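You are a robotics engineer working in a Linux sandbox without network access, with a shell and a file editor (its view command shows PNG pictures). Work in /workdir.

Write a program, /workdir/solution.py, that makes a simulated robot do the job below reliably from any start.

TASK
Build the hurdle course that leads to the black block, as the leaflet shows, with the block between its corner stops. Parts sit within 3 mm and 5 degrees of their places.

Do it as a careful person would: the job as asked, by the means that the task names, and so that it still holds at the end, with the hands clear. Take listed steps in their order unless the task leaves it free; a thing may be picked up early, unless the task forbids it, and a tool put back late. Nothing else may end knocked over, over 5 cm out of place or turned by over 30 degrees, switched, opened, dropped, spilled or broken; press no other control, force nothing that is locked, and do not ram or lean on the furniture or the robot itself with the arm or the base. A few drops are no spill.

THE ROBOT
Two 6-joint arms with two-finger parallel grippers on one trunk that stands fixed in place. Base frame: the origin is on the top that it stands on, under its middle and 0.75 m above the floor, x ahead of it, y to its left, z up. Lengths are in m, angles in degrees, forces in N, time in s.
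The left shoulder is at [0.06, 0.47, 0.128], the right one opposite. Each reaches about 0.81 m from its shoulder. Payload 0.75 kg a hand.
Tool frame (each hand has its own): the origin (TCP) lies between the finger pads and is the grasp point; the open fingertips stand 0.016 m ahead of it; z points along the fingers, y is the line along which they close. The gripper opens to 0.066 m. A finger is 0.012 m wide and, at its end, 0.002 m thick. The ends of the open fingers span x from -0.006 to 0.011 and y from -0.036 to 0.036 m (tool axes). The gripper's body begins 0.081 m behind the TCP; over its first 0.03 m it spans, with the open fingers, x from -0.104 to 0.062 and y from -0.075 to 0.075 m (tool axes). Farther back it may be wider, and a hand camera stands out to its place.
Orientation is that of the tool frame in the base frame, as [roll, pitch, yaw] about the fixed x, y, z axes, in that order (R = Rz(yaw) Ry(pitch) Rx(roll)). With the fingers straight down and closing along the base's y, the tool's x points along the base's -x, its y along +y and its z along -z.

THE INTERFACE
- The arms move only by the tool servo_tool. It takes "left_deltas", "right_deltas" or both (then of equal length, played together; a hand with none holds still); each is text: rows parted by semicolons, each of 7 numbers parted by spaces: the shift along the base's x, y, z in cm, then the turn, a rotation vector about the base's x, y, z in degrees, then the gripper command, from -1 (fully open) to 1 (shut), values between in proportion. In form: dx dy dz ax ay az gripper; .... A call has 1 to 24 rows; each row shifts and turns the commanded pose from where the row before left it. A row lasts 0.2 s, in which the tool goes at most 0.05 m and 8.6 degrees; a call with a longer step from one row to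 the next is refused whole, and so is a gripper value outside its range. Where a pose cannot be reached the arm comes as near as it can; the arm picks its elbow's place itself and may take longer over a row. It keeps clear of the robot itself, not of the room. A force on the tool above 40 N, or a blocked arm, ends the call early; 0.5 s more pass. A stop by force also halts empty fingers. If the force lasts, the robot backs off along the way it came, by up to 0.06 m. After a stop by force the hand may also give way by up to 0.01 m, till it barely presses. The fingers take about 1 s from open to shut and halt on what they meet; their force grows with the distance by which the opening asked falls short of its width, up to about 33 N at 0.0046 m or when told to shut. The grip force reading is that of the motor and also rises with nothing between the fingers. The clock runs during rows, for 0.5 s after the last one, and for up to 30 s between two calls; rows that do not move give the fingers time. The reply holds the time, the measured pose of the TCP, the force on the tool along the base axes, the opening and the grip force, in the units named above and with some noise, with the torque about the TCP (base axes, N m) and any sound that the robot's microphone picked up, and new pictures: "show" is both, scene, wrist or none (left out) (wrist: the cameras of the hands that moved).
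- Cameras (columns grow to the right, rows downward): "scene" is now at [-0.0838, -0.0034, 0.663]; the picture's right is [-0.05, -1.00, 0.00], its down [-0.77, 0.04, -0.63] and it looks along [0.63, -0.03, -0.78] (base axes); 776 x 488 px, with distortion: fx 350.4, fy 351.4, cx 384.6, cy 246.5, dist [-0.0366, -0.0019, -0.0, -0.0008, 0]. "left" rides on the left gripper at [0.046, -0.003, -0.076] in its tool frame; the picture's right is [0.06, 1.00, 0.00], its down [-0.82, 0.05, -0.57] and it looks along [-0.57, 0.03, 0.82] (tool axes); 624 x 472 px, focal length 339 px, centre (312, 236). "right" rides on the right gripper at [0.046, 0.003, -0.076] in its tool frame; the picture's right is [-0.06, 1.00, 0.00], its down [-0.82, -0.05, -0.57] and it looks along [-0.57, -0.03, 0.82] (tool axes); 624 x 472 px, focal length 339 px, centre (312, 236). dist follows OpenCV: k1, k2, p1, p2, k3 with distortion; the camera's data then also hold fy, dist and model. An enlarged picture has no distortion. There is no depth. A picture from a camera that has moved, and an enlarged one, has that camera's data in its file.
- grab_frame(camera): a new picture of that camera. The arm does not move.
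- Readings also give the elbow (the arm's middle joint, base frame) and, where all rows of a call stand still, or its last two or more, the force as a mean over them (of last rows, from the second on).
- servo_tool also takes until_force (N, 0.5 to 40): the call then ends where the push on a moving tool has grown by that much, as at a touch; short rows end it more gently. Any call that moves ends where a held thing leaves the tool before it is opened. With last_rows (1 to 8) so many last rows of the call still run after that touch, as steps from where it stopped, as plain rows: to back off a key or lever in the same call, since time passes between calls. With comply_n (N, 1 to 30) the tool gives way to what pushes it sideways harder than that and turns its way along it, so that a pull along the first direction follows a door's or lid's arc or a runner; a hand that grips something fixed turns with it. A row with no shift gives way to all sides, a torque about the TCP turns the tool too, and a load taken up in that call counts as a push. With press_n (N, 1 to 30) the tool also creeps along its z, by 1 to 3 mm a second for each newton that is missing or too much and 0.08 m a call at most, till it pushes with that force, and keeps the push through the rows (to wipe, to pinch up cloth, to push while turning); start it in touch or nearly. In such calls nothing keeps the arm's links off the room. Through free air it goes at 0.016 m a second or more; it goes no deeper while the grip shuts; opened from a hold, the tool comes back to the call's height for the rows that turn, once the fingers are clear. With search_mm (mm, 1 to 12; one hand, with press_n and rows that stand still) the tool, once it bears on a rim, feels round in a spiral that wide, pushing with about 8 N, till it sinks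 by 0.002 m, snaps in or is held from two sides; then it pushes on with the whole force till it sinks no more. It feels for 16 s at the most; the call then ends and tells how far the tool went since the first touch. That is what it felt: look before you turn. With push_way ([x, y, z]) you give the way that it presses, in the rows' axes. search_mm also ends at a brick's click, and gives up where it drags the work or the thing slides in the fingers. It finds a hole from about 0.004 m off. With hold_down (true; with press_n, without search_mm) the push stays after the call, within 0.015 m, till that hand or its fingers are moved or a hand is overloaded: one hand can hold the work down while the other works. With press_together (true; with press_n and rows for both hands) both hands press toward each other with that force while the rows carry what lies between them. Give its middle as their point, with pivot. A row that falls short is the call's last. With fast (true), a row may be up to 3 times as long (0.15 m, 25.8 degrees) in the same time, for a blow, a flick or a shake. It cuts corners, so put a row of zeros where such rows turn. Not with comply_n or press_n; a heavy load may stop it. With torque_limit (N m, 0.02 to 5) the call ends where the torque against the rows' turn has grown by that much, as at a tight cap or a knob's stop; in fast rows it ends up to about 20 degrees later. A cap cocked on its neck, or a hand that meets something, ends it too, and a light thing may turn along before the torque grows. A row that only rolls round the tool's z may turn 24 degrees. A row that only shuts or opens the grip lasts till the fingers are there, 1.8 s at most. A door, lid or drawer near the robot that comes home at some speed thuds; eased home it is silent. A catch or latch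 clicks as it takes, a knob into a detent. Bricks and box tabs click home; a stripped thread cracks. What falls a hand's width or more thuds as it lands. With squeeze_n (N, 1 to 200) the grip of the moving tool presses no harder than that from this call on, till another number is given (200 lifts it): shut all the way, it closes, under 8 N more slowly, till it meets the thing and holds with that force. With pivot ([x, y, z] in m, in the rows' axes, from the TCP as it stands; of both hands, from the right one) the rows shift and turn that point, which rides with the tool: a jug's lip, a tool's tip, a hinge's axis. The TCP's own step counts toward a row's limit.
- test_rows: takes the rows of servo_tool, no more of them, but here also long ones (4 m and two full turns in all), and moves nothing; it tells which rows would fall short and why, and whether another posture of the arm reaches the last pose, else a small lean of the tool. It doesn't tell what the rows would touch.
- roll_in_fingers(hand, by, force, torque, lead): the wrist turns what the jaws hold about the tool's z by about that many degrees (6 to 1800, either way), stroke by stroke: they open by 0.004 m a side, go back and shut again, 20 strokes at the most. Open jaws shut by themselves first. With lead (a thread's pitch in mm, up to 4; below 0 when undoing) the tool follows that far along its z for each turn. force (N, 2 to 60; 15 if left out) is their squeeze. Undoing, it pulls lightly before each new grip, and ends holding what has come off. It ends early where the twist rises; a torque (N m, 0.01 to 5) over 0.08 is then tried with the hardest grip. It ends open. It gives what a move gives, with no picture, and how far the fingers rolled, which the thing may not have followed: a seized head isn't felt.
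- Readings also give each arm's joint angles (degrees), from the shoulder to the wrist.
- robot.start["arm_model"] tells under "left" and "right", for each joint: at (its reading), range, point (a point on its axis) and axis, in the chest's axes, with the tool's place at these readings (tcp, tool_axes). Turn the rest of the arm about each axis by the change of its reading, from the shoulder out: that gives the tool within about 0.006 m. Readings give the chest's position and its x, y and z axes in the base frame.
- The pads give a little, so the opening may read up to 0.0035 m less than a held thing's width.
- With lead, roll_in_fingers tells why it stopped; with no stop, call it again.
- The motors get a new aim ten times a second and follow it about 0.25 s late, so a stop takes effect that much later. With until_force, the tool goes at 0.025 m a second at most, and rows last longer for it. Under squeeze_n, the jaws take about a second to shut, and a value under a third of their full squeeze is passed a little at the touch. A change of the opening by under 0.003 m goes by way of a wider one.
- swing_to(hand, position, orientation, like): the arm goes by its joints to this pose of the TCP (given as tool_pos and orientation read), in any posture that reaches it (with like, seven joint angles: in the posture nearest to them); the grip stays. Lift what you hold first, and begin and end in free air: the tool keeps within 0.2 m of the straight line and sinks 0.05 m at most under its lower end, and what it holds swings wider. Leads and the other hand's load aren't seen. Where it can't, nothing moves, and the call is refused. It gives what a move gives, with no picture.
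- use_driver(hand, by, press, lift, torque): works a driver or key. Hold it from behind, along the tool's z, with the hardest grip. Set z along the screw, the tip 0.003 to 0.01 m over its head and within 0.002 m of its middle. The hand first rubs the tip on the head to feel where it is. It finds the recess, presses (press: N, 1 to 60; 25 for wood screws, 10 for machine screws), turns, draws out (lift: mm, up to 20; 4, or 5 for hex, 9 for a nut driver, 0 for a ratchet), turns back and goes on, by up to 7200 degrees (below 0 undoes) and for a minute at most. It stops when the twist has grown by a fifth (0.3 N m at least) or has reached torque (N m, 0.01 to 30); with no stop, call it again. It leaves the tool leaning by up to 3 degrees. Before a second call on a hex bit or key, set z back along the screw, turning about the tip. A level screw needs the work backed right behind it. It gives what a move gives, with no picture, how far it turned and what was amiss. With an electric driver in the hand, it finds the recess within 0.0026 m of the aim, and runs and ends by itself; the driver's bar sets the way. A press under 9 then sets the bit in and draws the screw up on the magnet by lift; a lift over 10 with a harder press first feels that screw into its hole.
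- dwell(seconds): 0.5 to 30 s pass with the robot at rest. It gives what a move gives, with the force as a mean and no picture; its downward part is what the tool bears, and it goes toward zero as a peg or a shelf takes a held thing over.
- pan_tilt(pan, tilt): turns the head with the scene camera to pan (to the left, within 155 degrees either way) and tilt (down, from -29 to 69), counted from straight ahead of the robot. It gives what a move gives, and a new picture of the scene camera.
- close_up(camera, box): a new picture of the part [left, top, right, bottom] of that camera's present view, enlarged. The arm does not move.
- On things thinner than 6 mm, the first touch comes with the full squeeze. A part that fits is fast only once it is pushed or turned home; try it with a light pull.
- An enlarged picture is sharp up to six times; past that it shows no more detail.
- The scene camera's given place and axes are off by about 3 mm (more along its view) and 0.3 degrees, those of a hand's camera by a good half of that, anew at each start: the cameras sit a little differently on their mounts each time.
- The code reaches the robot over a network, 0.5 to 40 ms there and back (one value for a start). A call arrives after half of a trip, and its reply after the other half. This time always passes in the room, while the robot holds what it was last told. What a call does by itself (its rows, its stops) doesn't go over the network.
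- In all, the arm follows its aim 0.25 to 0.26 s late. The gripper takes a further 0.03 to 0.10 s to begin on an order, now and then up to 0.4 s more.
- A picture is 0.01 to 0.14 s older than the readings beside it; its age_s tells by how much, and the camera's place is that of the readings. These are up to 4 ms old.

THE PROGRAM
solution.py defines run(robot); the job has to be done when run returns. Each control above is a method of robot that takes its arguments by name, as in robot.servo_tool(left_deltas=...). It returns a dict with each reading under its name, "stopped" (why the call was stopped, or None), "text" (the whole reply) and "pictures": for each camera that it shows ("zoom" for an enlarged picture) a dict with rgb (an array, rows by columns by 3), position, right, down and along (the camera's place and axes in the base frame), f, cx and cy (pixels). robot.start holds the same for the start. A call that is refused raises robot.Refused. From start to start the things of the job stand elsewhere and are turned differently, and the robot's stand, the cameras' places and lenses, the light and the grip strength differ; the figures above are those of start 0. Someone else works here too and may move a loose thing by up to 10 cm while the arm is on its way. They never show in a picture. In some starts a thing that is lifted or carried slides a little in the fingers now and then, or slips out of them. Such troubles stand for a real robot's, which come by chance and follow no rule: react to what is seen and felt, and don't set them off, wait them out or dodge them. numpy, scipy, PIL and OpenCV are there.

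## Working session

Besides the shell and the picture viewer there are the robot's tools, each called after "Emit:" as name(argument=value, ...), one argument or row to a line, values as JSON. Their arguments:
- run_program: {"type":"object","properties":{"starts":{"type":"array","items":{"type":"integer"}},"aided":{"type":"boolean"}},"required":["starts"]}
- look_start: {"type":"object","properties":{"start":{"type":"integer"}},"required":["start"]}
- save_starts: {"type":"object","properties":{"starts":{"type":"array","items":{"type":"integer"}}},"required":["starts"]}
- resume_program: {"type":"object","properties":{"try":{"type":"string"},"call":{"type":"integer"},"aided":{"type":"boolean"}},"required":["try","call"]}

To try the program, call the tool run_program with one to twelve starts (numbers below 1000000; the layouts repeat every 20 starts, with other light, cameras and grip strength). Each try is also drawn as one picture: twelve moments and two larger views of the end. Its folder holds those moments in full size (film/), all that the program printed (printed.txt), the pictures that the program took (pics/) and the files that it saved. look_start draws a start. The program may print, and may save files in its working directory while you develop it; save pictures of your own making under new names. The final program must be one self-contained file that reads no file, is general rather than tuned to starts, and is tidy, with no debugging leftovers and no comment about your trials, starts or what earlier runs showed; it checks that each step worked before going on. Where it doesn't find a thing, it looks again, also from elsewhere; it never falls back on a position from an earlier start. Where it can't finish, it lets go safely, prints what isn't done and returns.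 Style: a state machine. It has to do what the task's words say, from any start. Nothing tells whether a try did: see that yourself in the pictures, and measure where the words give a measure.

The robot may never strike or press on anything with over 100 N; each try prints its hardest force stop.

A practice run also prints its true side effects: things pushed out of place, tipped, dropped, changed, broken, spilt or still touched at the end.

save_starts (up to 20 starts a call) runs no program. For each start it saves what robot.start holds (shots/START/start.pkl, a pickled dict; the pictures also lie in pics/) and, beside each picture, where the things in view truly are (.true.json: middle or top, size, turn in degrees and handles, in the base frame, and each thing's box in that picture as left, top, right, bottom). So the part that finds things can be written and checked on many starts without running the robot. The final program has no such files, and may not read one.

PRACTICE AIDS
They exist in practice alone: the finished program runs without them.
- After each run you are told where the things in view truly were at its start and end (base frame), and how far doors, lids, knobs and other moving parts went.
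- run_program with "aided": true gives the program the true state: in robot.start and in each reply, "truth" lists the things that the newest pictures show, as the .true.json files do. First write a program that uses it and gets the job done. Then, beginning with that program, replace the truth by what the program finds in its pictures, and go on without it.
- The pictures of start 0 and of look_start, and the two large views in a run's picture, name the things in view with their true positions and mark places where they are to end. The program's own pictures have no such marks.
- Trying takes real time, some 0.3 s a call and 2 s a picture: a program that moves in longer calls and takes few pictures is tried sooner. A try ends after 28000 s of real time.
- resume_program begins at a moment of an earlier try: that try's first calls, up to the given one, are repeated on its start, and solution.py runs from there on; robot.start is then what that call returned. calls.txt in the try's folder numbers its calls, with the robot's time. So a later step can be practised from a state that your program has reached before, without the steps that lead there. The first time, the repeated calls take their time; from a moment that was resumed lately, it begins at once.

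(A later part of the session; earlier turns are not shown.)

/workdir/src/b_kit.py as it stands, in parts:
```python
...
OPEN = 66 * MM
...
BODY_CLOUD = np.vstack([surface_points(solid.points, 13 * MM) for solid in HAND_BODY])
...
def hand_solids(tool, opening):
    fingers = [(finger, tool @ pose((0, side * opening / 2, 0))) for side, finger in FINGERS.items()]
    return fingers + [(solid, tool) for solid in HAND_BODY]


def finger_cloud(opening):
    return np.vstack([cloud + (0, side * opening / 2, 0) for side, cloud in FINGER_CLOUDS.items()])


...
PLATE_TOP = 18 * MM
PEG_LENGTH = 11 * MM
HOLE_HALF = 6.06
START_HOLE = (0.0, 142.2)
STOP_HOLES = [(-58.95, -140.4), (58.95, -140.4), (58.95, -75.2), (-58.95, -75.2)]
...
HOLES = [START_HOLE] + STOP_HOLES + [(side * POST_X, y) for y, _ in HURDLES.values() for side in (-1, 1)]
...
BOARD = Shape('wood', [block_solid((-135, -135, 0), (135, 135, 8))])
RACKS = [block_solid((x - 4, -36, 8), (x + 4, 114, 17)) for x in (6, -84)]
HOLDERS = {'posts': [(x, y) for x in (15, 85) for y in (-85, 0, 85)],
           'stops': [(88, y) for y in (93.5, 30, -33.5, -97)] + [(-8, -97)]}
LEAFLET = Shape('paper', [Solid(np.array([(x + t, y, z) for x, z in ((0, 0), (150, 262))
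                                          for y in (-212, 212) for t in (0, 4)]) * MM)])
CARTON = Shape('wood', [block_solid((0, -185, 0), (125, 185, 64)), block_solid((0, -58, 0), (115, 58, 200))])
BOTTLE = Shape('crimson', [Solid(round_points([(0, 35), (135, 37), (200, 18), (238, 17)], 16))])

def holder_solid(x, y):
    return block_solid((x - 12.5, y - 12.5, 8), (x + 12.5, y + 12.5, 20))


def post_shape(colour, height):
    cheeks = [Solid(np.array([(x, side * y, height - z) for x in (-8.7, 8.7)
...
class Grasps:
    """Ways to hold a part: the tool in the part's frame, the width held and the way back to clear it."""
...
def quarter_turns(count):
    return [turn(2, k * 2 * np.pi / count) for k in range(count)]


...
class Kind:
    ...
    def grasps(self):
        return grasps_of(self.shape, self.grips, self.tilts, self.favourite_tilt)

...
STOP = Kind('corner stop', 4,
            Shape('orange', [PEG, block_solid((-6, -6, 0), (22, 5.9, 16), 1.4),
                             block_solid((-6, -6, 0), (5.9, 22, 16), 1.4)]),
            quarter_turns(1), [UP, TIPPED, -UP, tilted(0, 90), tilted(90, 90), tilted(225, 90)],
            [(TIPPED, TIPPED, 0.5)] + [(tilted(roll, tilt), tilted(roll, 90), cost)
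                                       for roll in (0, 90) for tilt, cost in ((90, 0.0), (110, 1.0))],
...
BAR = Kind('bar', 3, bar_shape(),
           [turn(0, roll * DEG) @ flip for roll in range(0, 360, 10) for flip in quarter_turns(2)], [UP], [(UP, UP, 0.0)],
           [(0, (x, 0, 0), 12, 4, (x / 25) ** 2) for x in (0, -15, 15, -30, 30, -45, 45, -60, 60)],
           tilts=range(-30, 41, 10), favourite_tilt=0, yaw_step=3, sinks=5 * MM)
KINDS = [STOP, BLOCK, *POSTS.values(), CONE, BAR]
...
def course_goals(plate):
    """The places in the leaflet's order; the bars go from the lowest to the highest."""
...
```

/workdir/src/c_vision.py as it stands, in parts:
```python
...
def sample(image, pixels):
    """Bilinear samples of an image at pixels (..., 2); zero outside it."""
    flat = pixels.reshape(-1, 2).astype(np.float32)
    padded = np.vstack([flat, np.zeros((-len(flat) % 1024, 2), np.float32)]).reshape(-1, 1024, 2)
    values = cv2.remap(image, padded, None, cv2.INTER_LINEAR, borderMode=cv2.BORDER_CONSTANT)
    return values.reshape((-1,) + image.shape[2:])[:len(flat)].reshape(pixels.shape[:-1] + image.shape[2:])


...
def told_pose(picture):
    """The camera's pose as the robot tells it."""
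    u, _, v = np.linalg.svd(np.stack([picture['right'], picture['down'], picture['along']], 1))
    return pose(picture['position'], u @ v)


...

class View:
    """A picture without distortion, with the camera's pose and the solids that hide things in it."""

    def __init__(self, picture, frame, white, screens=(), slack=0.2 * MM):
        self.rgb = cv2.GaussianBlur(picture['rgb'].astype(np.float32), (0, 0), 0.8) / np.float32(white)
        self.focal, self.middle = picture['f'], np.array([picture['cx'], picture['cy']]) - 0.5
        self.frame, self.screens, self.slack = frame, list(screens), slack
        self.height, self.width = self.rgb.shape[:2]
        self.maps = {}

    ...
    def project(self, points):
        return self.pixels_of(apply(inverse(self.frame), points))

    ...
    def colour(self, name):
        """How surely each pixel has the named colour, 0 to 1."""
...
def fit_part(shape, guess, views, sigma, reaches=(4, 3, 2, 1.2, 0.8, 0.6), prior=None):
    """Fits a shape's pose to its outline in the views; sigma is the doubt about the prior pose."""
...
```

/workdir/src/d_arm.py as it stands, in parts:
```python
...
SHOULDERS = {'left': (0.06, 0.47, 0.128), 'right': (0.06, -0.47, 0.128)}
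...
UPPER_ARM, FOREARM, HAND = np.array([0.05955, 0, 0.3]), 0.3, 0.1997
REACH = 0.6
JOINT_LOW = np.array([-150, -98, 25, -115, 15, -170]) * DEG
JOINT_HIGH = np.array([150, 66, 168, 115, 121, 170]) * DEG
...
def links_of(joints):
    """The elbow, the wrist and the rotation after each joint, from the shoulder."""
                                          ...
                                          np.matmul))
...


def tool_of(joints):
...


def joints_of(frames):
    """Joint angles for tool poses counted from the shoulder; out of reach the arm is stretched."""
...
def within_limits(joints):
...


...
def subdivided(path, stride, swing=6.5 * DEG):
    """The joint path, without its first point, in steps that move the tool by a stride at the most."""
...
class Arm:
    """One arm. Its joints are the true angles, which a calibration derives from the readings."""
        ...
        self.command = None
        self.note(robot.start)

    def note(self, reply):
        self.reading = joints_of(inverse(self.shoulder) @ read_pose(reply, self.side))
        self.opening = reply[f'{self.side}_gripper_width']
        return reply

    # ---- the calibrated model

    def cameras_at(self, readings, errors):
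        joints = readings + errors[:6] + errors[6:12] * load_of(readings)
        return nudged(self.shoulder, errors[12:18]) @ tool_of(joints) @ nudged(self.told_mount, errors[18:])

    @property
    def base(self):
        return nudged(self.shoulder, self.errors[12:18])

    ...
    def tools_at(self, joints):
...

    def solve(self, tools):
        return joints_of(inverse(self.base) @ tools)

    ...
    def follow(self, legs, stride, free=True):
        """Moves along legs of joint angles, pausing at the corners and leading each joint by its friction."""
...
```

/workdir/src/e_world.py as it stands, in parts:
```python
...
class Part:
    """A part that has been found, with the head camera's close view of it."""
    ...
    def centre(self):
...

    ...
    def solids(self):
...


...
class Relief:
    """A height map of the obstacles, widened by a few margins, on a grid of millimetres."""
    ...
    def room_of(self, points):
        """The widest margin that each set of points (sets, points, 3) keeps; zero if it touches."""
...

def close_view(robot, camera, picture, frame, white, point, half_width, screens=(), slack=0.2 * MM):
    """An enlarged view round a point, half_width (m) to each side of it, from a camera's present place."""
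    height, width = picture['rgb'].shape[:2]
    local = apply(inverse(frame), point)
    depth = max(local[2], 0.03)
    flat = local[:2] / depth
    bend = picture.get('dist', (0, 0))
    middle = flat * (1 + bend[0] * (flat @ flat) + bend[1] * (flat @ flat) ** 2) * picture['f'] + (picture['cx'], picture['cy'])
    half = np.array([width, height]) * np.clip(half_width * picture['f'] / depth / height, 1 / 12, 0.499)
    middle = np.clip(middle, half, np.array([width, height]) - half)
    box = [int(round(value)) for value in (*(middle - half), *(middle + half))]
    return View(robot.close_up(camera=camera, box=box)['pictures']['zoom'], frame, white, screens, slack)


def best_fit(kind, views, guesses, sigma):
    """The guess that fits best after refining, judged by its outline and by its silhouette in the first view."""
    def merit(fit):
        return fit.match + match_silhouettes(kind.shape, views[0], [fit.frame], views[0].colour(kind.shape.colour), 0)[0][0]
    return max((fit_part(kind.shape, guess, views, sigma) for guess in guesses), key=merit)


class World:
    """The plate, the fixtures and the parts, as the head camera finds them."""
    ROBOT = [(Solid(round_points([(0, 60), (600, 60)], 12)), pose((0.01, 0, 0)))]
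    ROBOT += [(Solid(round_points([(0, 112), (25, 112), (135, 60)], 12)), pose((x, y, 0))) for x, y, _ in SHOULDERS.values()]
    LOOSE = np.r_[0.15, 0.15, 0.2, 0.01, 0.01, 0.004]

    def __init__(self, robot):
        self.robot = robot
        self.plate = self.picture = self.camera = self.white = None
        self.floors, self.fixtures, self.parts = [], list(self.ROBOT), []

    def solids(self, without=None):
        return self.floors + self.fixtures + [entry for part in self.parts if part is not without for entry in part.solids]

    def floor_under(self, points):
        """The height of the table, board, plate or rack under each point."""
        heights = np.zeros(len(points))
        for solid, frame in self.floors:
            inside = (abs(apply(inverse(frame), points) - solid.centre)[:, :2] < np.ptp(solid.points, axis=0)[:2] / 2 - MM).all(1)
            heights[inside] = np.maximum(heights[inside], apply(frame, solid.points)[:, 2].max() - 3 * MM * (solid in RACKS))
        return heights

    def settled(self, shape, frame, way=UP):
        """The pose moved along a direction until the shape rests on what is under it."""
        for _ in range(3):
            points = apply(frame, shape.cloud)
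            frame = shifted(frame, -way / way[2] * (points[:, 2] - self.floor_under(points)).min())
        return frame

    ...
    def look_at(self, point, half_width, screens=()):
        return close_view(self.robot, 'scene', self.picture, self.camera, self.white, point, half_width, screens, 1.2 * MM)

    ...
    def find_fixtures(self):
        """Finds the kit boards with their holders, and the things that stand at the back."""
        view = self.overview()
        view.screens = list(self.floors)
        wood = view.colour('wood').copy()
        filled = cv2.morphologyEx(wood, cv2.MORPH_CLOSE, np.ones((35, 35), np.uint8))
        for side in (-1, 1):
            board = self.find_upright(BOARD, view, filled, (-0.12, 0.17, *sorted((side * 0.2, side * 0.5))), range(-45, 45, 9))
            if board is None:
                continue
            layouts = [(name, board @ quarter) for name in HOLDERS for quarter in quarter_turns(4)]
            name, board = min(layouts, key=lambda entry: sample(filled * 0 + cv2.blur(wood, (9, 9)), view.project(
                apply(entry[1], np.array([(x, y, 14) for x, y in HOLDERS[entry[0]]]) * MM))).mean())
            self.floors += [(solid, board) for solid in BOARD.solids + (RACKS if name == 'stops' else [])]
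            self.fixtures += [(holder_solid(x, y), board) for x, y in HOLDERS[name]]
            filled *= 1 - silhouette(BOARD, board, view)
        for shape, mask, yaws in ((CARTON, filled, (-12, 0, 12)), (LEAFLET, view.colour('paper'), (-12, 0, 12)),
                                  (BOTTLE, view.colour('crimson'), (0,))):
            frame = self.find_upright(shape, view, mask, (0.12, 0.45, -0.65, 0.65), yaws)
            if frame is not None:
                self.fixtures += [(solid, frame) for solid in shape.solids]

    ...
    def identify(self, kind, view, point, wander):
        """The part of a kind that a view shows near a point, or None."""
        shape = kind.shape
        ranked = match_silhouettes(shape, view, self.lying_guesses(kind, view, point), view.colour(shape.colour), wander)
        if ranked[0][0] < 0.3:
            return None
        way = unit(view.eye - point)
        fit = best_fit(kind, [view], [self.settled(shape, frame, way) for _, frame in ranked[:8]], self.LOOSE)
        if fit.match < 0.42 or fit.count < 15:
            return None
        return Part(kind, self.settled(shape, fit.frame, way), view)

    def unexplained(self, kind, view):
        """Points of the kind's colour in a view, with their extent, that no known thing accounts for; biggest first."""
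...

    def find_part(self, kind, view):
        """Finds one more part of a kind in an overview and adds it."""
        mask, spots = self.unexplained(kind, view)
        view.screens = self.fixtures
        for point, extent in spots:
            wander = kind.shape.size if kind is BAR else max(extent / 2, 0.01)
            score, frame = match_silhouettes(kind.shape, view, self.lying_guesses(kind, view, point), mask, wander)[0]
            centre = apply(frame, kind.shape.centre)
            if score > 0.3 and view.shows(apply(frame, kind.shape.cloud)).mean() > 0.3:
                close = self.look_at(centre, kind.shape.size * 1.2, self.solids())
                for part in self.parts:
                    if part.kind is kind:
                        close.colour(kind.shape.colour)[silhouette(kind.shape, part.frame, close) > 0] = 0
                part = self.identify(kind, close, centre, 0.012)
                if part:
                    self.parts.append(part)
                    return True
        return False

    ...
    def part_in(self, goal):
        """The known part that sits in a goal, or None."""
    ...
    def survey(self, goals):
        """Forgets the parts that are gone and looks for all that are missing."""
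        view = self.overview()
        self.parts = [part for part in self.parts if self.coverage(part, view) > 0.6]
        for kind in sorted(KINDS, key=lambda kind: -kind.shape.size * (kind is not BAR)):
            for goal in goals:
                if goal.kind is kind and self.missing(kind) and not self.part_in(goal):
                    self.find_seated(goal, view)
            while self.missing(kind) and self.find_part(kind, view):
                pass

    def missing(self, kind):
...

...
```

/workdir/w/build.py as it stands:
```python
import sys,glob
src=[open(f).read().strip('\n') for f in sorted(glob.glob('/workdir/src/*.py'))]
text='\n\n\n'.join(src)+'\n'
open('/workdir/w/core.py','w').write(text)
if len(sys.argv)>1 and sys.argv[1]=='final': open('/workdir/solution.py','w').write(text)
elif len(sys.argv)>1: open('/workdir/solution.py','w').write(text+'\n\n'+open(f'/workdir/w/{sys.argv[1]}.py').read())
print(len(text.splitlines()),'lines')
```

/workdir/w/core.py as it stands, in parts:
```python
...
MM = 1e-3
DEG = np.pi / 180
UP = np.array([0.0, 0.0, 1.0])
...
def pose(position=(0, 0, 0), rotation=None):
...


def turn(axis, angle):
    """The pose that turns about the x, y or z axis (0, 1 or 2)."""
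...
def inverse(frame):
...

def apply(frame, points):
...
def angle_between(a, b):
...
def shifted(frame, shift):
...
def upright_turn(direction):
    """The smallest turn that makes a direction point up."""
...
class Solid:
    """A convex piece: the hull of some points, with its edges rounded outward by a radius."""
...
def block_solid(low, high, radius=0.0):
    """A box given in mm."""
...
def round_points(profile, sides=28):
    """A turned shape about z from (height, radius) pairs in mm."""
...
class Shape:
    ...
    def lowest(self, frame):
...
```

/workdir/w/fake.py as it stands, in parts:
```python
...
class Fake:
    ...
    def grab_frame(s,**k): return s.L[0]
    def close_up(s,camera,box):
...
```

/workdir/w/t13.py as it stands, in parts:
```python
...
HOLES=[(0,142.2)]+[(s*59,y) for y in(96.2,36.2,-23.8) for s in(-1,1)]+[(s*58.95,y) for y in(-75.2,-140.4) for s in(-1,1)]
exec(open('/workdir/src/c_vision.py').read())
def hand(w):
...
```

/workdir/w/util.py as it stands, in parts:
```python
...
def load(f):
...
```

View /workdir/w/a.png

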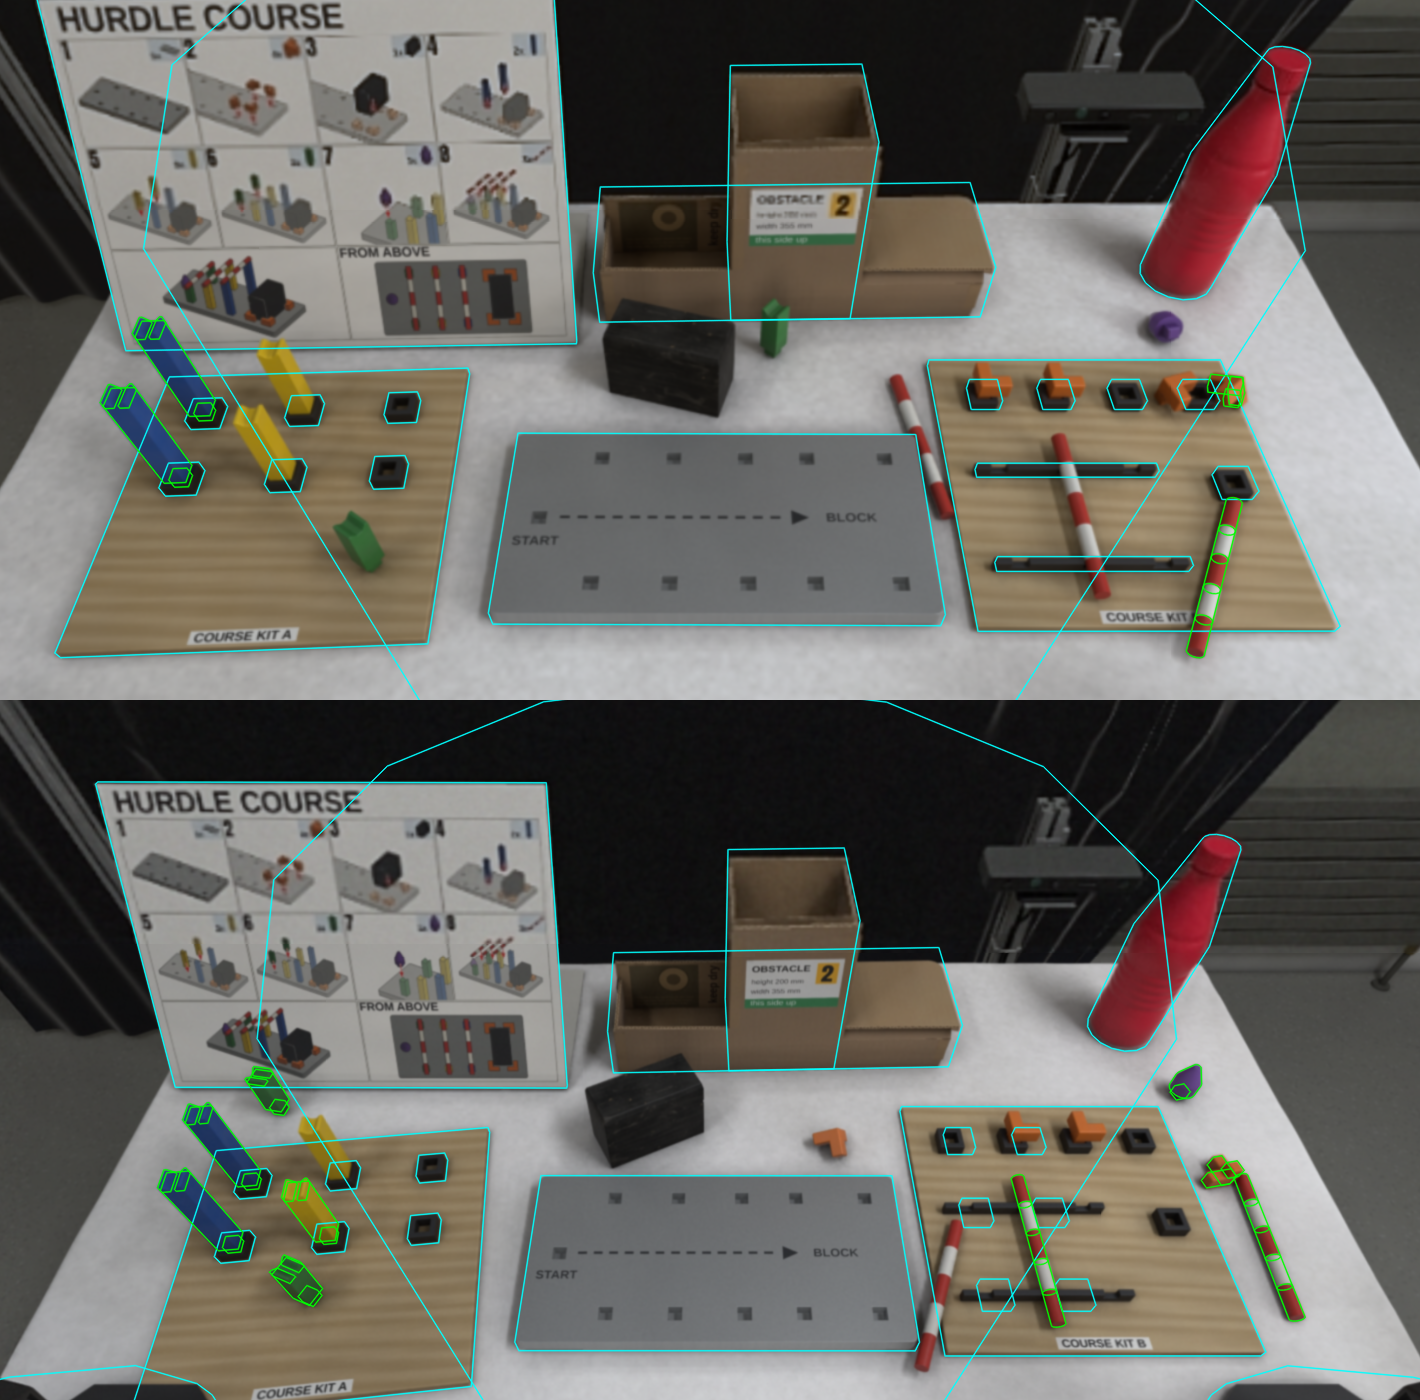

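```bash
cd /workdir && python - <<'E'
s=open('src/e_world.py').read()
s=s.replace('''    ROBOT = [(Solid(round_points([(0, 60), (600, 60)], 12)), pose((0.01, 0, 0)))]
''','''    ROBOT = [(Solid(np.vstack([round_points([(0, 65)], 12), round_points([(450, 40)], 12) - (0.08, 0, 0)])), pose((0.01, 0, 0)))]
''')
s=s.replace('''        view.screens = list(self.floors)
        wood = view.colour('wood').copy()
        filled = cv2.morphologyEx(wood, cv2.MORPH_CLOSE, np.ones((35, 35), np.uint8))
''','''        view.screens = list(self.floors)
        filled = cv2.morphologyEx(view.colour('wood'), cv2.MORPH_CLOSE, np.ones((35, 35), np.uint8))

        def blackness(fittings, frame):
            return sum(sample(view.colour('black'), view.project(apply(frame, (solid.points + solid.centre) / 2))).mean()
                       - 0.3 for solid in fittings)

''')
s=s.replace('''            layouts = [(name, board @ quarter) for name in HOLDERS for quarter in quarter_turns(4)]
            name, board = min(layouts, key=lambda entry: sample(filled * 0 + cv2.blur(wood, (9, 9)), view.project(
                apply(entry[1], np.array([(x, y, 14) for x, y in HOLDERS[entry[0]]]) * MM))).mean())
            self.floors += [(solid, board) for solid in BOARD.solids + (RACKS if name == 'stops' else [])]
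            self.fixtures += [(holder_solid(x, y), board) for x, y in HOLDERS[name]]
''','''            fittings, board = max(itertools.product(BOARD_FITTINGS, board @ quarter_turns(4)), key=lambda entry: blackness(*entry))
            self.floors += [(solid, board) for solid in BOARD.solids + fittings if solid not in fittings or solid in RACKS]
            self.fixtures += [(solid, board) for solid in fittings if solid not in RACKS]
''')
open('src/e_world.py','w').write(s)
s=open('src/b_kit.py').read()
s=s.replace('''HOLDERS = {'posts': [(x, y) for x in (15, 85) for y in (-85, 0, 85)],
           'stops': [(88, y) for y in (93.5, 30, -33.5, -97)] + [(-8, -97)]}
''','''BOARD_FITTINGS = [[block_solid((x - 12.5, y - 12.5, 8), (x + 12.5, y + 12.5, 20)) for x, y in holders] + racks
                  for holders, racks in ((itertools.product((15, 85), (-85, 0, 85)), []),
                                         ([(88, 93.5), (88, 30), (88, -33.5), (88, -97), (-8, -97)], RACKS))]
''')
s=s.replace('''def holder_solid(x, y):
    return block_solid((x - 12.5, y - 12.5, 8), (x + 12.5, y + 12.5, 20))


''','')
s=s.replace("block_solid((0, -185, 0), (125, 185, 64)), block_solid((0, -58, 0), (115, 58, 200))","block_solid((0, -180, 0), (110, 180, 64)), block_solid((0, -58, 0), (106, 58, 200))")
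open('src/b_kit.py','w').write(s)
E
python w/build.py && cd w && (python ts.py 22 24 29 30 > l1 & python ts.py 34 37 38 39 > l2; wait; cat l1 l2)
```

```text
1321 lines
22 True [0.3301 0.0475] 0.2 times 0.8 1.5 10.3 0.3 pics 29 parts 15 15 fix 18
   blue post [0.463 0.467 0.065] e=[ 2.9  4.1 -1.8] tilt 5/0
   green post [0.486 0.29  0.038] e=[-3.6 -0.5  0.1] tilt 6/0
   corner stop [ 0.471 -0.323  0.021] e=[ 2.7 -0.1 -1.8] tilt 1/0
   corner stop [ 0.47  -0.258  0.021] e=[ 2.3  0.1 -1.7] tilt 2/0
   corner stop [ 0.47  -0.195  0.021] e=[ 2.   0.3 -1.7] tilt 2/0
   corner stop [ 0.478 -0.487  0.007] e=[-55.4 -63.6   1.4] tilt 40/0
   bar [ 0.536 -0.424  0.006] e=[ 3.  -0.1  0.3] tilt 15/0
24 True [ 0.281  -0.0024] -0.3 times 0.8 1.4 10.3 0.3 pics 29 parts 15 15 fix 18
   blue post [0.348 0.448 0.066] e=[ 4.   1.3 -1.3] tilt 0/0
   blue post [0.418 0.447 0.066] e=[ 4.2  0.7 -1.3] tilt 1/0
   yellow post [0.347 0.363 0.052] e=[ 3.   1.  -1.3] tilt 1/0
   yellow post [0.418 0.362 0.052] e=[ 3.9  0.8 -1.4] tilt 2/0
   green post [0.291 0.393 0.038] e=[ 2.5  0.9 -0.2] tilt 0/0
29 True [ 0.3286 -0.0035] -0.1 times 0.8 1.6 10.1 0.3 pics 29 parts 15 15 fix 18
   yellow post [0.446 0.36  0.052] e=[ 4.1  2.7 -1.3] tilt 6/0
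   start cone [ 0.548 -0.427  0.014] e=[-2.1  0.6  1. ] tilt 118/114
   corner stop [ 0.465 -0.46   0.023] e=[ 6.3 -9.3  5.2] tilt 84/32
30 True [ 0.2803 -0.0044] -0.0 times 0.8 1.5 9.8 0.3 pics 29 parts 15 15 fix 18
   blue post [0.291 0.438 0.066] e=[ 1.4  2.1 -1.2] tilt 1/0
   yellow post [0.369 0.36  0.052] e=[ 1.2  1.8 -1.3] tilt 1/0
   corner stop [ 0.414 -0.121  0.007] e=[3.3 0.2 0.4] tilt 45/40
34 True [0.2813 0.0533] 0.2 times 0.8 1.5 10.9 0.3 pics 30 parts 15 15 fix 18
   blue post [0.381 0.472 0.066] e=[ 0.   2.4 -1.1] tilt 3/0
   start cone [ 0.485 -0.377  0.023] e=[ 3.5  0.2 -0.2] tilt 0/0
   corner stop [ 0.422 -0.317  0.021] e=[ 3.1  0.1 -1.8] tilt 1/0
   corner stop [ 0.422 -0.252  0.021] e=[ 2.5  0.5 -1.8] tilt 1/0
   corner stop [ 0.422 -0.189  0.021] e=[ 2.3  0.6 -1.8] tilt 1/0
   corner stop [ 0.398 -0.398  0.018] e=[ 3.3  0.2 -0.3] tilt 31/32
   bar [ 0.235 -0.422  0.013] e=[ 2.5 -0.8 -0.5] tilt 13/7
37 True [0.3318 0.0465] 0.2 times 0.8 1.5 10.3 0.3 pics 29 parts 15 15 fix 18
   blue post [0.471 0.456 0.066] e=[-0.   2.5 -1.2] tilt 1/0
   yellow post [0.47  0.371 0.052] e=[ 0.6  2.1 -1.3] tilt 1/0
   corner stop [ 0.473 -0.323  0.021] e=[ 2.7  0.3 -1.8] tilt 1/0
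   corner stop [ 0.472 -0.259  0.021] e=[ 2.4  0.5 -1.8] tilt 2/0
   corner stop [ 0.472 -0.196  0.021] e=[ 2.2  0.8 -1.9] tilt 1/0
   corner stop [ 0.543 -0.451  0.007] e=[3.5 0.5 0.5] tilt 40/40
   bar [ 0.281 -0.377  0.014] e=[2.5 0.3 0. ] tilt 10/9
   bar [ 0.574 -0.264  0.01 ] e=[3.  0.8 0.2] tilt 3/10
38 True [0.3289 0.051 ] 0.1 times 0.8 1.6 10.4 0.3 pics 29 parts 15 15 fix 18
   yellow post [0.439 0.397 0.052] e=[ 0.4  2.1 -1.3] tilt 1/0
   corner stop [ 0.469 -0.319  0.021] e=[ 2.4  0.  -1.8] tilt 1/0
   corner stop [ 0.469 -0.255  0.021] e=[ 2.2  0.2 -1.8] tilt 1/0
   corner stop [ 0.469 -0.192  0.021] e=[ 2.   0.4 -1.8] tilt 1/0
39 True [ 0.3269 -0.0494] -0.1 times 0.7 1.5 9.0 0.3 pics 29 parts 15 15 fix 18
   blue post [0.384 0.376 0.066] e=[ 2.3  2.3 -1.5] tilt 2/0
   blue post [0.454 0.373 0.066] e=[ 1.8  1.8 -1.4] tilt 1/0
   corner stop [ 0.44  -0.456  0.021] e=[ 0.9 -1.7 -1.8] tilt 0/0
```

```bash
cd /workdir && python - <<'E'
s=open('src/e_world.py').read()
old=s[s.index("    def floor_under(self, points):"):s.index("    def settled(self")]
s=s.replace(old,'''    def floor_under(self, points):
        """The height of the table, board or plate under each point, or of the socket or notch there."""
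        heights = np.zeros(len(points))
        for solid, frame in self.floors:
            local = apply(inverse(frame), points)[:, :2]
            inside = (abs(local - solid.centre[:2]) < np.ptp(solid.points[:, :2], axis=0) / 2 - MM).all(1)
            depth = 3 * MM if solid in RACKS else 0 if solid.size > 0.1 else HOLDER_DEPTH
            heights[inside] = np.maximum(heights[inside], solid.points[:, 2].max() - depth)
        return heights

''')
s=s.replace('''            self.floors += [(solid, board) for solid in BOARD.solids + fittings if solid not in fittings or solid in RACKS]
            self.fixtures += [(solid, board) for solid in fittings if solid not in RACKS]
''','''            self.floors += [(solid, board) for solid in BOARD.solids + fittings]
''')
s=s.replace('''def best_fit(kind, views, guesses, sigma):''','''def resting_doubt(kind, frame, height=4 * MM):
    """How far a guessed pose of a loose part may be off; upright parts stand straight."""
    tilt = 0.005 if frame[2, 2] > 0.995 and kind is not BAR else 0.12
    return np.r_[tilt, tilt, 0.2, 0.01, 0.01, height]


def best_fit(kind, views, guesses):''')
s=s.replace("return max((fit_part(kind.shape, guess, views, sigma) for guess in guesses), key=merit)","return max((fit_part(kind.shape, guess, views, resting_doubt(kind, guess)) for guess in guesses), key=merit)")
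s=s.replace("    LOOSE = np.r_[0.15, 0.15, 0.2, 0.01, 0.01, 0.004]\n","")
s=s.replace("for _, frame in ranked[:8]], self.LOOSE)","for _, frame in ranked[:10]])")
s=s.replace('''    def find_part(self, kind, view):
        """Finds one more part of a kind in an overview and adds it."""
        mask, spots = self.unexplained(kind, view)
        view.screens = self.fixtures
''','''    def find_part(self, kind, view, look_at, hand=()):
        """Finds one more part of a kind in a wide view, takes a close look at it and adds it."""
        mask, spots = self.unexplained(kind, view)
        view.screens = self.fixtures + list(hand)
''')
s=s.replace("close = self.look_at(centre, kind.shape.size * 1.2, self.solids())","close = look_at(centre, kind.shape.size * 1.2, self.solids())")
s=s.replace("while self.missing(kind) and self.find_part(kind, view):","while self.missing(kind) and self.find_part(kind, view, self.look_at):")
open('src/e_world.py','w').write(s)
s=open('src/b_kit.py').read()
s=s.replace("PEG_LENGTH = 11 * MM\n","PEG_LENGTH = 11 * MM\nHOLDER_DEPTH = 10.7 * MM\n")
open('src/b_kit.py','w').write(s)
s=open('src/d_arm.py').read()
s=s.replace('''    # ---- the calibrated model
''','''    def look(self, screens=(), point=None, half_width=None):
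        """A view of the hand's camera, enlarged round a point if one is given; the hand is among its screens."""
        if point is None:
            picture = self.robot.grab_frame(camera=self.side)['pictures'][self.side]
        else:
            picture = enlarged(self.robot, self.side, self.robot.start['pictures'][self.side],
                               self.tool @ self.mount, point, half_width)
        self.reading = joints_of(inverse(self.shoulder) @ told_pose(picture) @ inverse(self.told_mount))
        return View(picture, self.tool @ self.mount, self.white, hand_solids(self.tool, self.opening)[:2] + list(screens))

    # ---- the calibrated model
''')
s=s.replace('''    def solve(self, tools):''','''    def forearm_points(self, joints):
        """Points along the underside of the forearm."""
        elbow, wrist, _ = links_of(joints)
        middle = apply(self.base, elbow[:, None] + (wrist - elbow)[:, None] * np.linspace(0, 1.1, 16)[:, None])
        return np.hstack([middle + offset for offset in np.array([(0, 0, -45), (25, 25, -35), (25, -25, -35),
                                                                  (-25, 25, -35), (-25, -25, -35)]) * MM])

    def solve(self, tools):''')
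open('src/d_arm.py','w').write(s)
s=open('src/e_world.py').read()
old=s[s.index("def close_view("):s.index("def resting_doubt")]
s=s.replace(old,'')
s=s.replace("return close_view(self.robot, 'scene', self.picture, self.camera, self.white, point, half_width, screens, 1.2 * MM)",
 "picture = enlarged(self.robot, 'scene', self.picture, self.camera, point, half_width)\n        return View(picture, self.camera, self.white, screens, 1.2 * MM)")
open('src/e_world.py','w').write(s)
s=open('src/c_vision.py').read()
s=s.replace('''class View:
''','''def enlarged(robot, camera, picture, frame, point, half_width):
    """A new picture of what lies within half_width (m) of a point, for a camera at a pose with a picture's lens."""
    size = np.array(picture['rgb'].shape[1::-1])
    local = apply(inverse(frame), point)
    depth = max(local[2], 0.03)
    flat = local[:2] / depth
    first, second = picture.get('dist', (0, 0))[:2]
    middle = flat * (1 + first * (flat @ flat) + second * (flat @ flat) ** 2) * picture['f'] + (picture['cx'], picture['cy'])
    half = size * np.clip(half_width * picture['f'] / depth / size[1], 1 / 12, 0.499)
    middle = np.clip(middle, half, size - half)
    return robot.close_up(camera=camera, box=[round(value) for value in (*(middle - half), *(middle + half))])['pictures']['zoom']


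class View:
''')
open('src/c_vision.py','w').write(s)
E
cat > src/f_plan.py <<'E'
# ---------------------------------------------------------------- planning

LIFT = 28 * MM
FINGER_GAPS = ((8 * MM, 0.0), (3.5 * MM, 0.8))
ROOM_COSTS = np.array([np.inf, 2.5, 1.0, 0.1, 0.0])
REGRASP_COST = 4.0


def backed(tools, distances):
    """Tool poses drawn back along their fingers."""
    result = np.array(tools)
    result[..., :3, 3] -= result[..., :3, 2] * np.asarray(distances)[..., None]
    return result


def rate(arm, grasps, frames, relief, wanted=None):
    """What each grasp costs on a part at each pose (inf where the arm can't do it), and how wide to open."""
    tools = (frames[None] @ grasps.frames[:, None]).reshape(-1, 4, 4)
    grasp = np.repeat(np.arange(len(grasps.frames)), len(frames))
    costs, openings = np.full(len(tools), np.inf), np.zeros(len(tools))
    left = np.flatnonzero((tools[:, 2, 2] < -np.cos(70 * DEG)) & (abs(tools[:, 2, 1]) < np.sin(42 * DEG))
                          & (True if wanted is None else wanted[grasp]))
    stations = np.stack([backed(tools[left], grasps.backs[grasp[left]] * share) for share in (0, 0.3, 0.65, 1)]
                        + [shifted(tools[left], LIFT * UP)])
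    joints = arm.solve(stations)
    able = within_limits(joints).all(0) & (abs(joints - joints[0]) < 50 * DEG).all((0, 2))
    left, stations, joints = left[able], stations[:4, able], joints[0, able]
    room = np.minimum(relief.room(stations[0], BODY_CLOUD), relief.room_of(arm.forearm_points(joints)))
    left, stations, joints, room = left[room > 0], stations[:, room > 0], joints[room > 0], room[room > 0]
    room = np.minimum(room, relief.room(stations[3], BODY_CLOUD))
    posture = (0.6 * (np.arccos(-tools[left, 2, 2].clip(-1)) / (30 * DEG)) ** 2 + 0.6 * (tools[left, 2, 1] / 0.35) ** 2
               + np.maximum(0, 45 * DEG - joints[:, 2]) / (20 * DEG) + np.maximum(0, 35 * DEG - joints[:, 4]) / (20 * DEG)
               + 0.2 * (joints[:, 5] / np.pi) ** 2)
    for width in np.unique(grasps.widths[grasp[left]]):
        mine = grasps.widths[grasp[left]] == width
        least = np.minimum(room[mine], relief.room(stations[0, mine], finger_cloud(width)))
        for gap, gap_cost in FINGER_GAPS:
            opening = min(width + 2 * gap, OPEN)
            rooms = [least] + [relief.room(station[mine], finger_cloud(opening)) for station in stations]
            cost = posture[mine] + gap_cost + ROOM_COSTS[np.searchsorted(Relief.MARGINS, np.min(rooms, 0))]
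            better = left[mine][cost < costs[left[mine]]]
            openings[better], costs[left[mine]] = opening, np.minimum(cost, costs[left[mine]])
    return costs.reshape(-1, len(frames)), openings.reshape(-1, len(frames))


@dataclass(eq=False)
class Place:
    """Where a part may be let go, with the cost of doing so and of all that has to follow."""
    frame: np.ndarray
    cost: float
    goal: Goal = None
    settled: np.ndarray = None


@dataclass(eq=False)
class Move:
    """A part, the arm and the grasp to take it with, and the places to which it may go."""
    cost: float
    part: Part
    arm: Arm
    tool: np.ndarray
    grasp: int
    opening: float
    places: list


def free_spots(world, relief, part):
    """Flat, empty spots of the table, some between the arms and some near the part."""
    step = 5
    heights = cv2.dilate(relief.heights, np.ones((step, step), np.uint8))[::step, ::step].astype(np.float32) * Relief.LEVEL
    points = np.dstack([(np.indices(heights.shape).transpose(1, 2, 0) * step * MM + Relief.CORNER), heights])

    def disc(radius):
        return cv2.getStructuringElement(cv2.MORPH_ELLIPSE, (2 * int(radius / MM / step) + 1,) * 2)

    footprint = disc(part.kind.shape.size + 10 * MM)
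    flat = (cv2.dilate(heights, footprint) - cv2.erode(heights, footprint) < MM) & (heights < PLATE_TOP + MM)
    points, crowding = points[flat], (cv2.dilate(heights, disc(0.1)) - heights)[flat]
    table = np.vstack([apply(frame, solid.points) for solid, frame in world.floors] + list(SHOULDERS.values()))
    sides = ConvexHull(table[:, :2]).equations
    holes = apply(world.plate, np.array([(*hole, 0) for hole in HOLES]) * MM)[:, :2]
    usable = (points[:, :2] @ sides[:, :2].T + sides[:, 2]).max(1) < -0.03
    usable &= np.linalg.norm(points[:, None, :2] - holes, axis=2).min(1) > part.kind.shape.size + 8 * MM
    points, crowding = points[usable], crowding[usable]
    reaches = np.linalg.norm(points[:, None, :2] - np.array(list(SHOULDERS.values()))[:, :2], axis=2)
    spots = []
    for count, remoteness in ((6, reaches.max(1)), (4, abs(reaches.min(1) - 0.38) + 0.3 * np.linalg.norm(points - part.centre, axis=1))):
        for _ in range(count):
            badness = remoteness + crowding.clip(0.02, 0.15)
            for spot in spots:
                badness[np.linalg.norm(points - spot, axis=1) < 0.06] = np.inf
            if len(badness) and np.isfinite(badness.min()):
                spots.append(points[badness.argmin()])
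    return spots


def waystations(world, relief, part, arms, ends):
    """Spots and poses in which a part can be put down on its way, priced by the cheapest way on from there."""
    kind, places = part.kind, []
    symmetries = np.array(kind.symmetries)
    for spot, yaw, (released, settled, cost) in itertools.product(
            free_spots(world, relief, part), np.arange(0, 360, 30 if kind is STOP else 15 if kind is BAR else 45) * DEG, kind.set_downs):
        frames = [turn(2, yaw) @ upright_turn(up) for up in (released, settled)]
        frames = [shifted(frame, spot - (*apply(frame, kind.shape.centre)[:2], kind.shape.lowest(frame))) for frame in frames]
        if not any(abs(place.frame @ symmetries - frames[0]).max((1, 2)).min() < 1e-6 for place in places[-40:]):
            places.append(Place(frames[0], cost + REGRASP_COST, None, frames[1]))
    put, take = {}, {}
    for arm in arms:
        for table, frames in ((put, [place.frame for place in places]), (take, [place.settled for place in places])):
            for frame in frames:
                key = (arm.side, frame.tobytes())
                table[key] = put[key] if key in put else rate(arm, kind.grasps, frame @ symmetries, relief)[0].min(1)
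    direct = {arm: place_costs(arm, kind, kind.grasps, ends, relief).min(0) for arm in arms}
    onward = np.full(len(places), np.inf)
    for _ in range(3):
        after = {arm: np.min([direct[arm]] + [put[arm.side, place.frame.tobytes()] + place.cost + later
                                              for place, later in zip(places, onward)], 0) for arm in arms}
        onward = np.array([min((take[arm.side, place.settled.tobytes()] + after[arm]).min() for arm in arms)
                           for place in places])
    return [Place(place.frame, place.cost + later, None, place.settled)
            for place, later in zip(places, onward) if np.isfinite(later)]


def place_costs(arm, kind, grasps, places, relief, wanted=None):
    """The cost of going on by each place (rows) with each grasp (columns)."""
    rows = [rate(arm, grasps, place.frame @ np.array(kind.symmetries), relief, wanted)[0].min(1) + place.cost
            + grasps.costs * (1.0 if place.goal else 0.3) for place in places]
    return np.array(rows).reshape(len(places), len(grasps.costs))


def cheapest_move(part, arms, places, relief, aversion):
    """The best way to take a part so that it can go to one of the places, or None."""
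    kind, moves = part.kind, []
    frames = part.frame @ np.array(kind.symmetries)
    for arm in arms:
        costs, openings = rate(arm, kind.grasps, frames, relief)
        costs += aversion(arm, frames[None] @ kind.grasps.frames[:, None])
        wanted = np.isfinite(costs).any(1)
        if wanted.any():
            onward = place_costs(arm, kind, kind.grasps, places, relief, wanted)
            costs += onward.min(0)[:, None]
            grasp, twin = np.unravel_index(costs.argmin(), costs.shape)
            best = [places[k] for k in np.argsort(onward.min(1))[:40] if not places[k].goal]
            moves.append(Move(costs[grasp, twin], part, arm, frames[twin] @ kind.grasps.frames[grasp], grasp,
                              openings[grasp, twin], [place for place in places if place.goal] + best))
    return min((move for move in moves if np.isfinite(move.cost)), key=lambda move: move.cost, default=None)


def rising(arm, joints, height):
    """Joint angles that raise the tool straight to a height, drawing in where the arm is too short."""
    tool = tool_of(joints)
    rises = np.linspace(0, max(height - arm.tools_at(joints)[2, 3], 1e-4), 12)
    tools = np.repeat(tool[None], len(rises), 0)
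    wrists = tool[:3, 3] - HAND * tool[:3, 2] + rises[:, None] * UP
    reach = max(REACH - 10 * MM, np.linalg.norm(wrists[0]))
    wrists[:, :2] *= np.minimum(1, np.sqrt((reach ** 2 - wrists[:, 2] ** 2).clip(1e-4)) / np.hypot(*wrists[:, :2].T))[:, None]
    tools[:, :3, 3] = wrists + HAND * tool[:3, 2]
    path = np.unwrap(np.vstack([joints, joints_of(tools)]), axis=0)[1:]
    return np.clip(path, np.minimum(JOINT_LOW, joints), np.maximum(JOINT_HIGH, joints))


def find_path(arm, end, cloud, relief):
    """Legs of joint angles up, across and down to end, as low as keeps the cloud well clear; or None."""
    def rooms(joints):
        return np.minimum(relief.room(arm.tools_at(joints), cloud), relief.room_of(arm.forearm_points(joints)))

    start = arm.joints
    heights = arm.tools_at(np.array([start, end]))[:, 2, 3]
    for height in np.arange(heights.min(), 0.46, 0.015):
        up, down = rising(arm, start, height), rising(arm, end, height)
        across_rooms = rooms(np.vstack([up[-1], subdivided([up[-1], down[-1]], 12 * MM, 3 * DEG)]))
        if across_rooms.min() == Relief.MARGINS[-1]:
            if all(room.min() >= min(room[0], 6 * MM) for room in (rooms(up), rooms(down))):
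                return [leg for leg, needed in ((up, height > heights[0] + MM), (down[-1], True),
                                                (down[::-1], height > heights[1] + MM)) if needed]
    return None
E
cat > w/tp.py <<'E'
from fake import *
def load_world(n):
    R=Fake(n); W=World(R); W.plate,W.camera,P,W.floors,W.fixtures=pickle.load(open(f'world{n}.pkl','rb')); W.parts=[Part(KINDS[k],f) for k,f in P]
    W.floors=[(next((r for r in RACKS if r.points.shape==s.points.shape and np.allclose(r.points,s.points)),s),f) for s,f in W.floors]
    return R,W
def desc(T,arm): 
    return 'lean %.0f side %.0f q %s'%(angle_between(T[:3,2],-UP)/DEG,np.arcsin(T[2,1])/DEG,(arm.solve(T)/DEG).round().astype(int))
if __name__=='__main__':
  for n in map(int,sys.argv[1:]):
    R,W=load_world(n); arms=[Arm(R,s) for s in('left','right')]; G=course_goals(W.plate); print('==',n)
    for it in range(40):
        todo=[g for g in G if not W.part_in(g)]
        if not todo: break
        goals=[g for g in todo if g.step==todo[0].step]; kind=goals[0].kind; t=time.time()
        parts=[p for p in W.parts if p.kind is kind and not any(W.part_in(g) is p for g in G)]
        ends=[Place(g.frame,0,g) for g in goals]; rel={p:Relief(W.solids(p)) for p in parts}
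        mv=[m for p in parts for m in [cheapest_move(p,arms,ends,rel[p],lambda a,t:0)] if m]
        if not mv or min(m.cost for m in mv)>7:
            for p in parts:
                m=cheapest_move(p,arms,ends+waystations(W,rel[p],p,arms,ends),rel[p],lambda a,t:0)
                if m: mv.append(m)
        if not mv: print('  NO PLAN',kind.name,[p.centre for p in parts]); G=[g for g in G if g not in goals]; continue
        m=min(mv,key=lambda m:m.cost); g=kind.grasps; one=Grasps(*(a[m.grasp:m.grasp+1] for a in(g.frames,g.widths,g.backs,g.costs)))
        c=place_costs(m.arm,kind,one,m.places,rel[m.part])[:,0]; pl=m.places[c.argmin()]; fr=pl.frame@np.array(kind.symmetries); cc,oo=rate(m.arm,one,fr,rel[m.part]); T=fr[cc.argmin()]@one.frames[0]
        if m.cost>3.5 or not pl.goal: print('  %-12s %s cost %.1f %.1fs w%.0f pick %s -> %s %s'%(kind.name,m.arm.side[0],m.cost,time.time()-t,one.widths[0]/MM,desc(m.tool,m.arm),'GOAL' if pl.goal else 'spot%s up%s'%(pl.frame[:3,3].round(2),pl.frame[2,:3].round(1)),desc(T,m.arm)))
        m.part.frame=pl.frame if pl.goal else pl.settled
E
python w/build.py && cd w && (python ts.py 22 24 29 30 > l1 & python ts.py 34 37 38 39 > l2; wait; grep -h -A3 -E "^(29)" l1) ; (python tp.py 22 24 29 30 > l1 & python tp.py 34 37 38 39 > l2; wait; cat l1 l2)
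```

```text
1523 lines
29 True [ 0.3286 -0.0035] -0.1 times 0.8 1.6 11.3 0.4 pics 29 parts 15 15 fix 7
   start cone [ 0.548 -0.427  0.014] e=[-2.1  0.6  1. ] tilt 118/114
30 True [ 0.2803 -0.0044] -0.0 times 0.8 1.6 11.4 0.4 pics 29 parts 15 15 fix 7
   corner stop [ 0.413 -0.121  0.007] e=[3.1 0.2 0.4] tilt 45/40
== 22
  corner stop  r cost 5.1 0.0s w28 pick lean 29 side 27 q [-12  12 122  39  29  -2] -> GOAL lean 20 side 0 q [ 43  25  95  20  48 121]
  green post   l cost 14.7 8.2s w18 pick lean 12 side -6 q [-26  30  87  14  62 120] -> spot[0.36 0.41 0.02] up[0. 1. 0.] lean 10 side -0 q [-13   7 124   6  58  28]
  green post   l cost 6.0 0.1s w18 pick lean 40 side -0 q [ 18  -5 153 -76  36 -52] -> GOAL lean 50 side 0 q [-27  19 115 -73  46 117]
  start cone   r cost 4.7 26.2s w26 pick lean 0 side -0 q [ 18  44  61   0  76 -18] -> spot[0.17 0.04 0.01] up[0. 0. 1.] lean 0 side 0 q [ 78  40  68   0  72 -12]
  bar          r cost 5.5 0.3s w12 pick lean 11 side 5 q [-2 28 93 11 54 87] -> GOAL lean 14 side -10 q [  69   45   44   -6   78 -110]
  bar          r cost 6.2 48.8s w12 pick lean 3 side -3 q [ 65  17 110  -2  55  67] -> spot[0.16 0.07 0.01] up[0. 0. 1.] lean 0 side -0 q [ 79  38  73   0  69 -11]
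== 24
== 29
  green post   l cost 4.3 0.0s w18 pick lean 40 side 0 q [-51  53  46  13  42 -19] -> GOAL lean 40 side 0 q [-63  23 100  50  48 -94]
  start cone   r cost 14.3 21.9s w26 pick lean 10 side 10 q [   9   32   82  -11   66 -166] -> spot[ 0.34 -0.32  0.02] up[0.5 0.9 0. ] lean 30 side -0 q [ 44  14 119 -29  66 -45]
  start cone   r cost 7.7 24.4s w26 pick lean 40 side -0 q [  1  12 128  45  61  46] -> spot[0.12 0.12 0.01] up[0. 0. 1.] lean 50 side -0 q [  69   51   60   54   69 -102]
== 30
  corner stop  l cost 3.5 0.1s w28 pick lean 31 side 26 q [-59  55  46   0  48 122] -> GOAL lean 20 side 0 q [-61  46  56 -11  60  34]
  corner stop  r cost 14.4 12.3s w12 pick lean 41 side -0 q [ 20  10 130 -49  59 -47] -> spot[0.24 0.05 0.03] up[ 0.9  0.  -0.3] lean 30 side -0 q [ 60  44  63  31  76 -99]
  corner stop  l cost 6.3 0.1s w12 pick lean 50 side -0 q [-86  15 124  82  40  58] -> GOAL lean 40 side 0 q [-59  47  63 -32  39  50]
  block        l cost 6.8 0.0s w51 pick lean 50 side 0 q [-42  23 106 -83  17  97] -> GOAL lean 50 side 0 q [-83  59  36  50  82 -90]
== 34
  NO PLAN corner stop [array([ 0.3966, -0.3968,  0.0188])]
  blue post    r cost 11.9 7.0s w18 pick lean 6 side 1 q [-56  38  73   0  63   8] -> spot[0.16 0.08 0.01] up[0. 1. 0.] lean 10 side -0 q [ 82  54  43   8  77 -54]
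  blue post    l cost 6.8 0.1s w18 pick lean 40 side -0 q [-99   6 141  79  32  56] -> GOAL lean 50 side 0 q [-60   8 124 -86  22 105]
  start cone   r cost 4.8 21.6s w26 pick lean 10 side -0 q [ 11  19 105   3  46 -14] -> spot[ 0.13 -0.1   0.01] up[0. 0. 1.] lean 10 side -0 q [ 77   9 119   7  43 -33]
== 37
  start cone   r cost 4.7 26.0s w26 pick lean 0 side -0 q [  2  -5 138   0  48 -18] -> spot[ 0.15 -0.08  0.01] up[0. 0. 1.] lean 0 side 0 q [ 76  19 104   0  57  16]
  NO PLAN bar [array([ 0.302 , -0.133 ,  0.0061])]
== 38
  corner stop  r cost 14.8 11.3s w28 pick lean 34 side -27 q [-5 39 76 19 93 85] -> spot[ 0.41 -0.34  0.02] up[-0.5 -0.5  0.8] lean 33 side -27 q [ 6 27 96 25 80 98]
  corner stop  r cost 4.0 0.1s w28 pick lean 27 side -27 q [ 34  22 102 -25  71  39] -> GOAL lean 30 side 0 q [ 41  24 100  35  41 -73]
  start cone   r cost 14.2 21.1s w26 pick lean 11 side 9 q [  42   48   54  -11   77 -150] -> spot[ 0.43 -0.22  0.02] up[0.9 0.5 0. ] lean 30 side -0 q [26 41 71 19 92 37]
  start cone   r cost 7.7 24.0s w26 pick lean 40 side -0 q [ 51  19 115 -58  44 -71] -> spot[ 0.16 -0.08  0.01] up[0. 0. 1.] lean 50 side 0 q [  56   15  129   82   44 -132]
  bar          r cost 5.9 0.2s w12 pick lean 20 side 1 q [-6 31 90 22 63 71] -> GOAL lean 20 side 0 q [  72   36   57  -19   81 -106]
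== 39
  corner stop  r cost 4.0 0.1s w28 pick lean 28 side 26 q [   9   17  111  -35   55 -144] -> GOAL lean 20 side 0 q [  36   33   81   12   83 -147]
```

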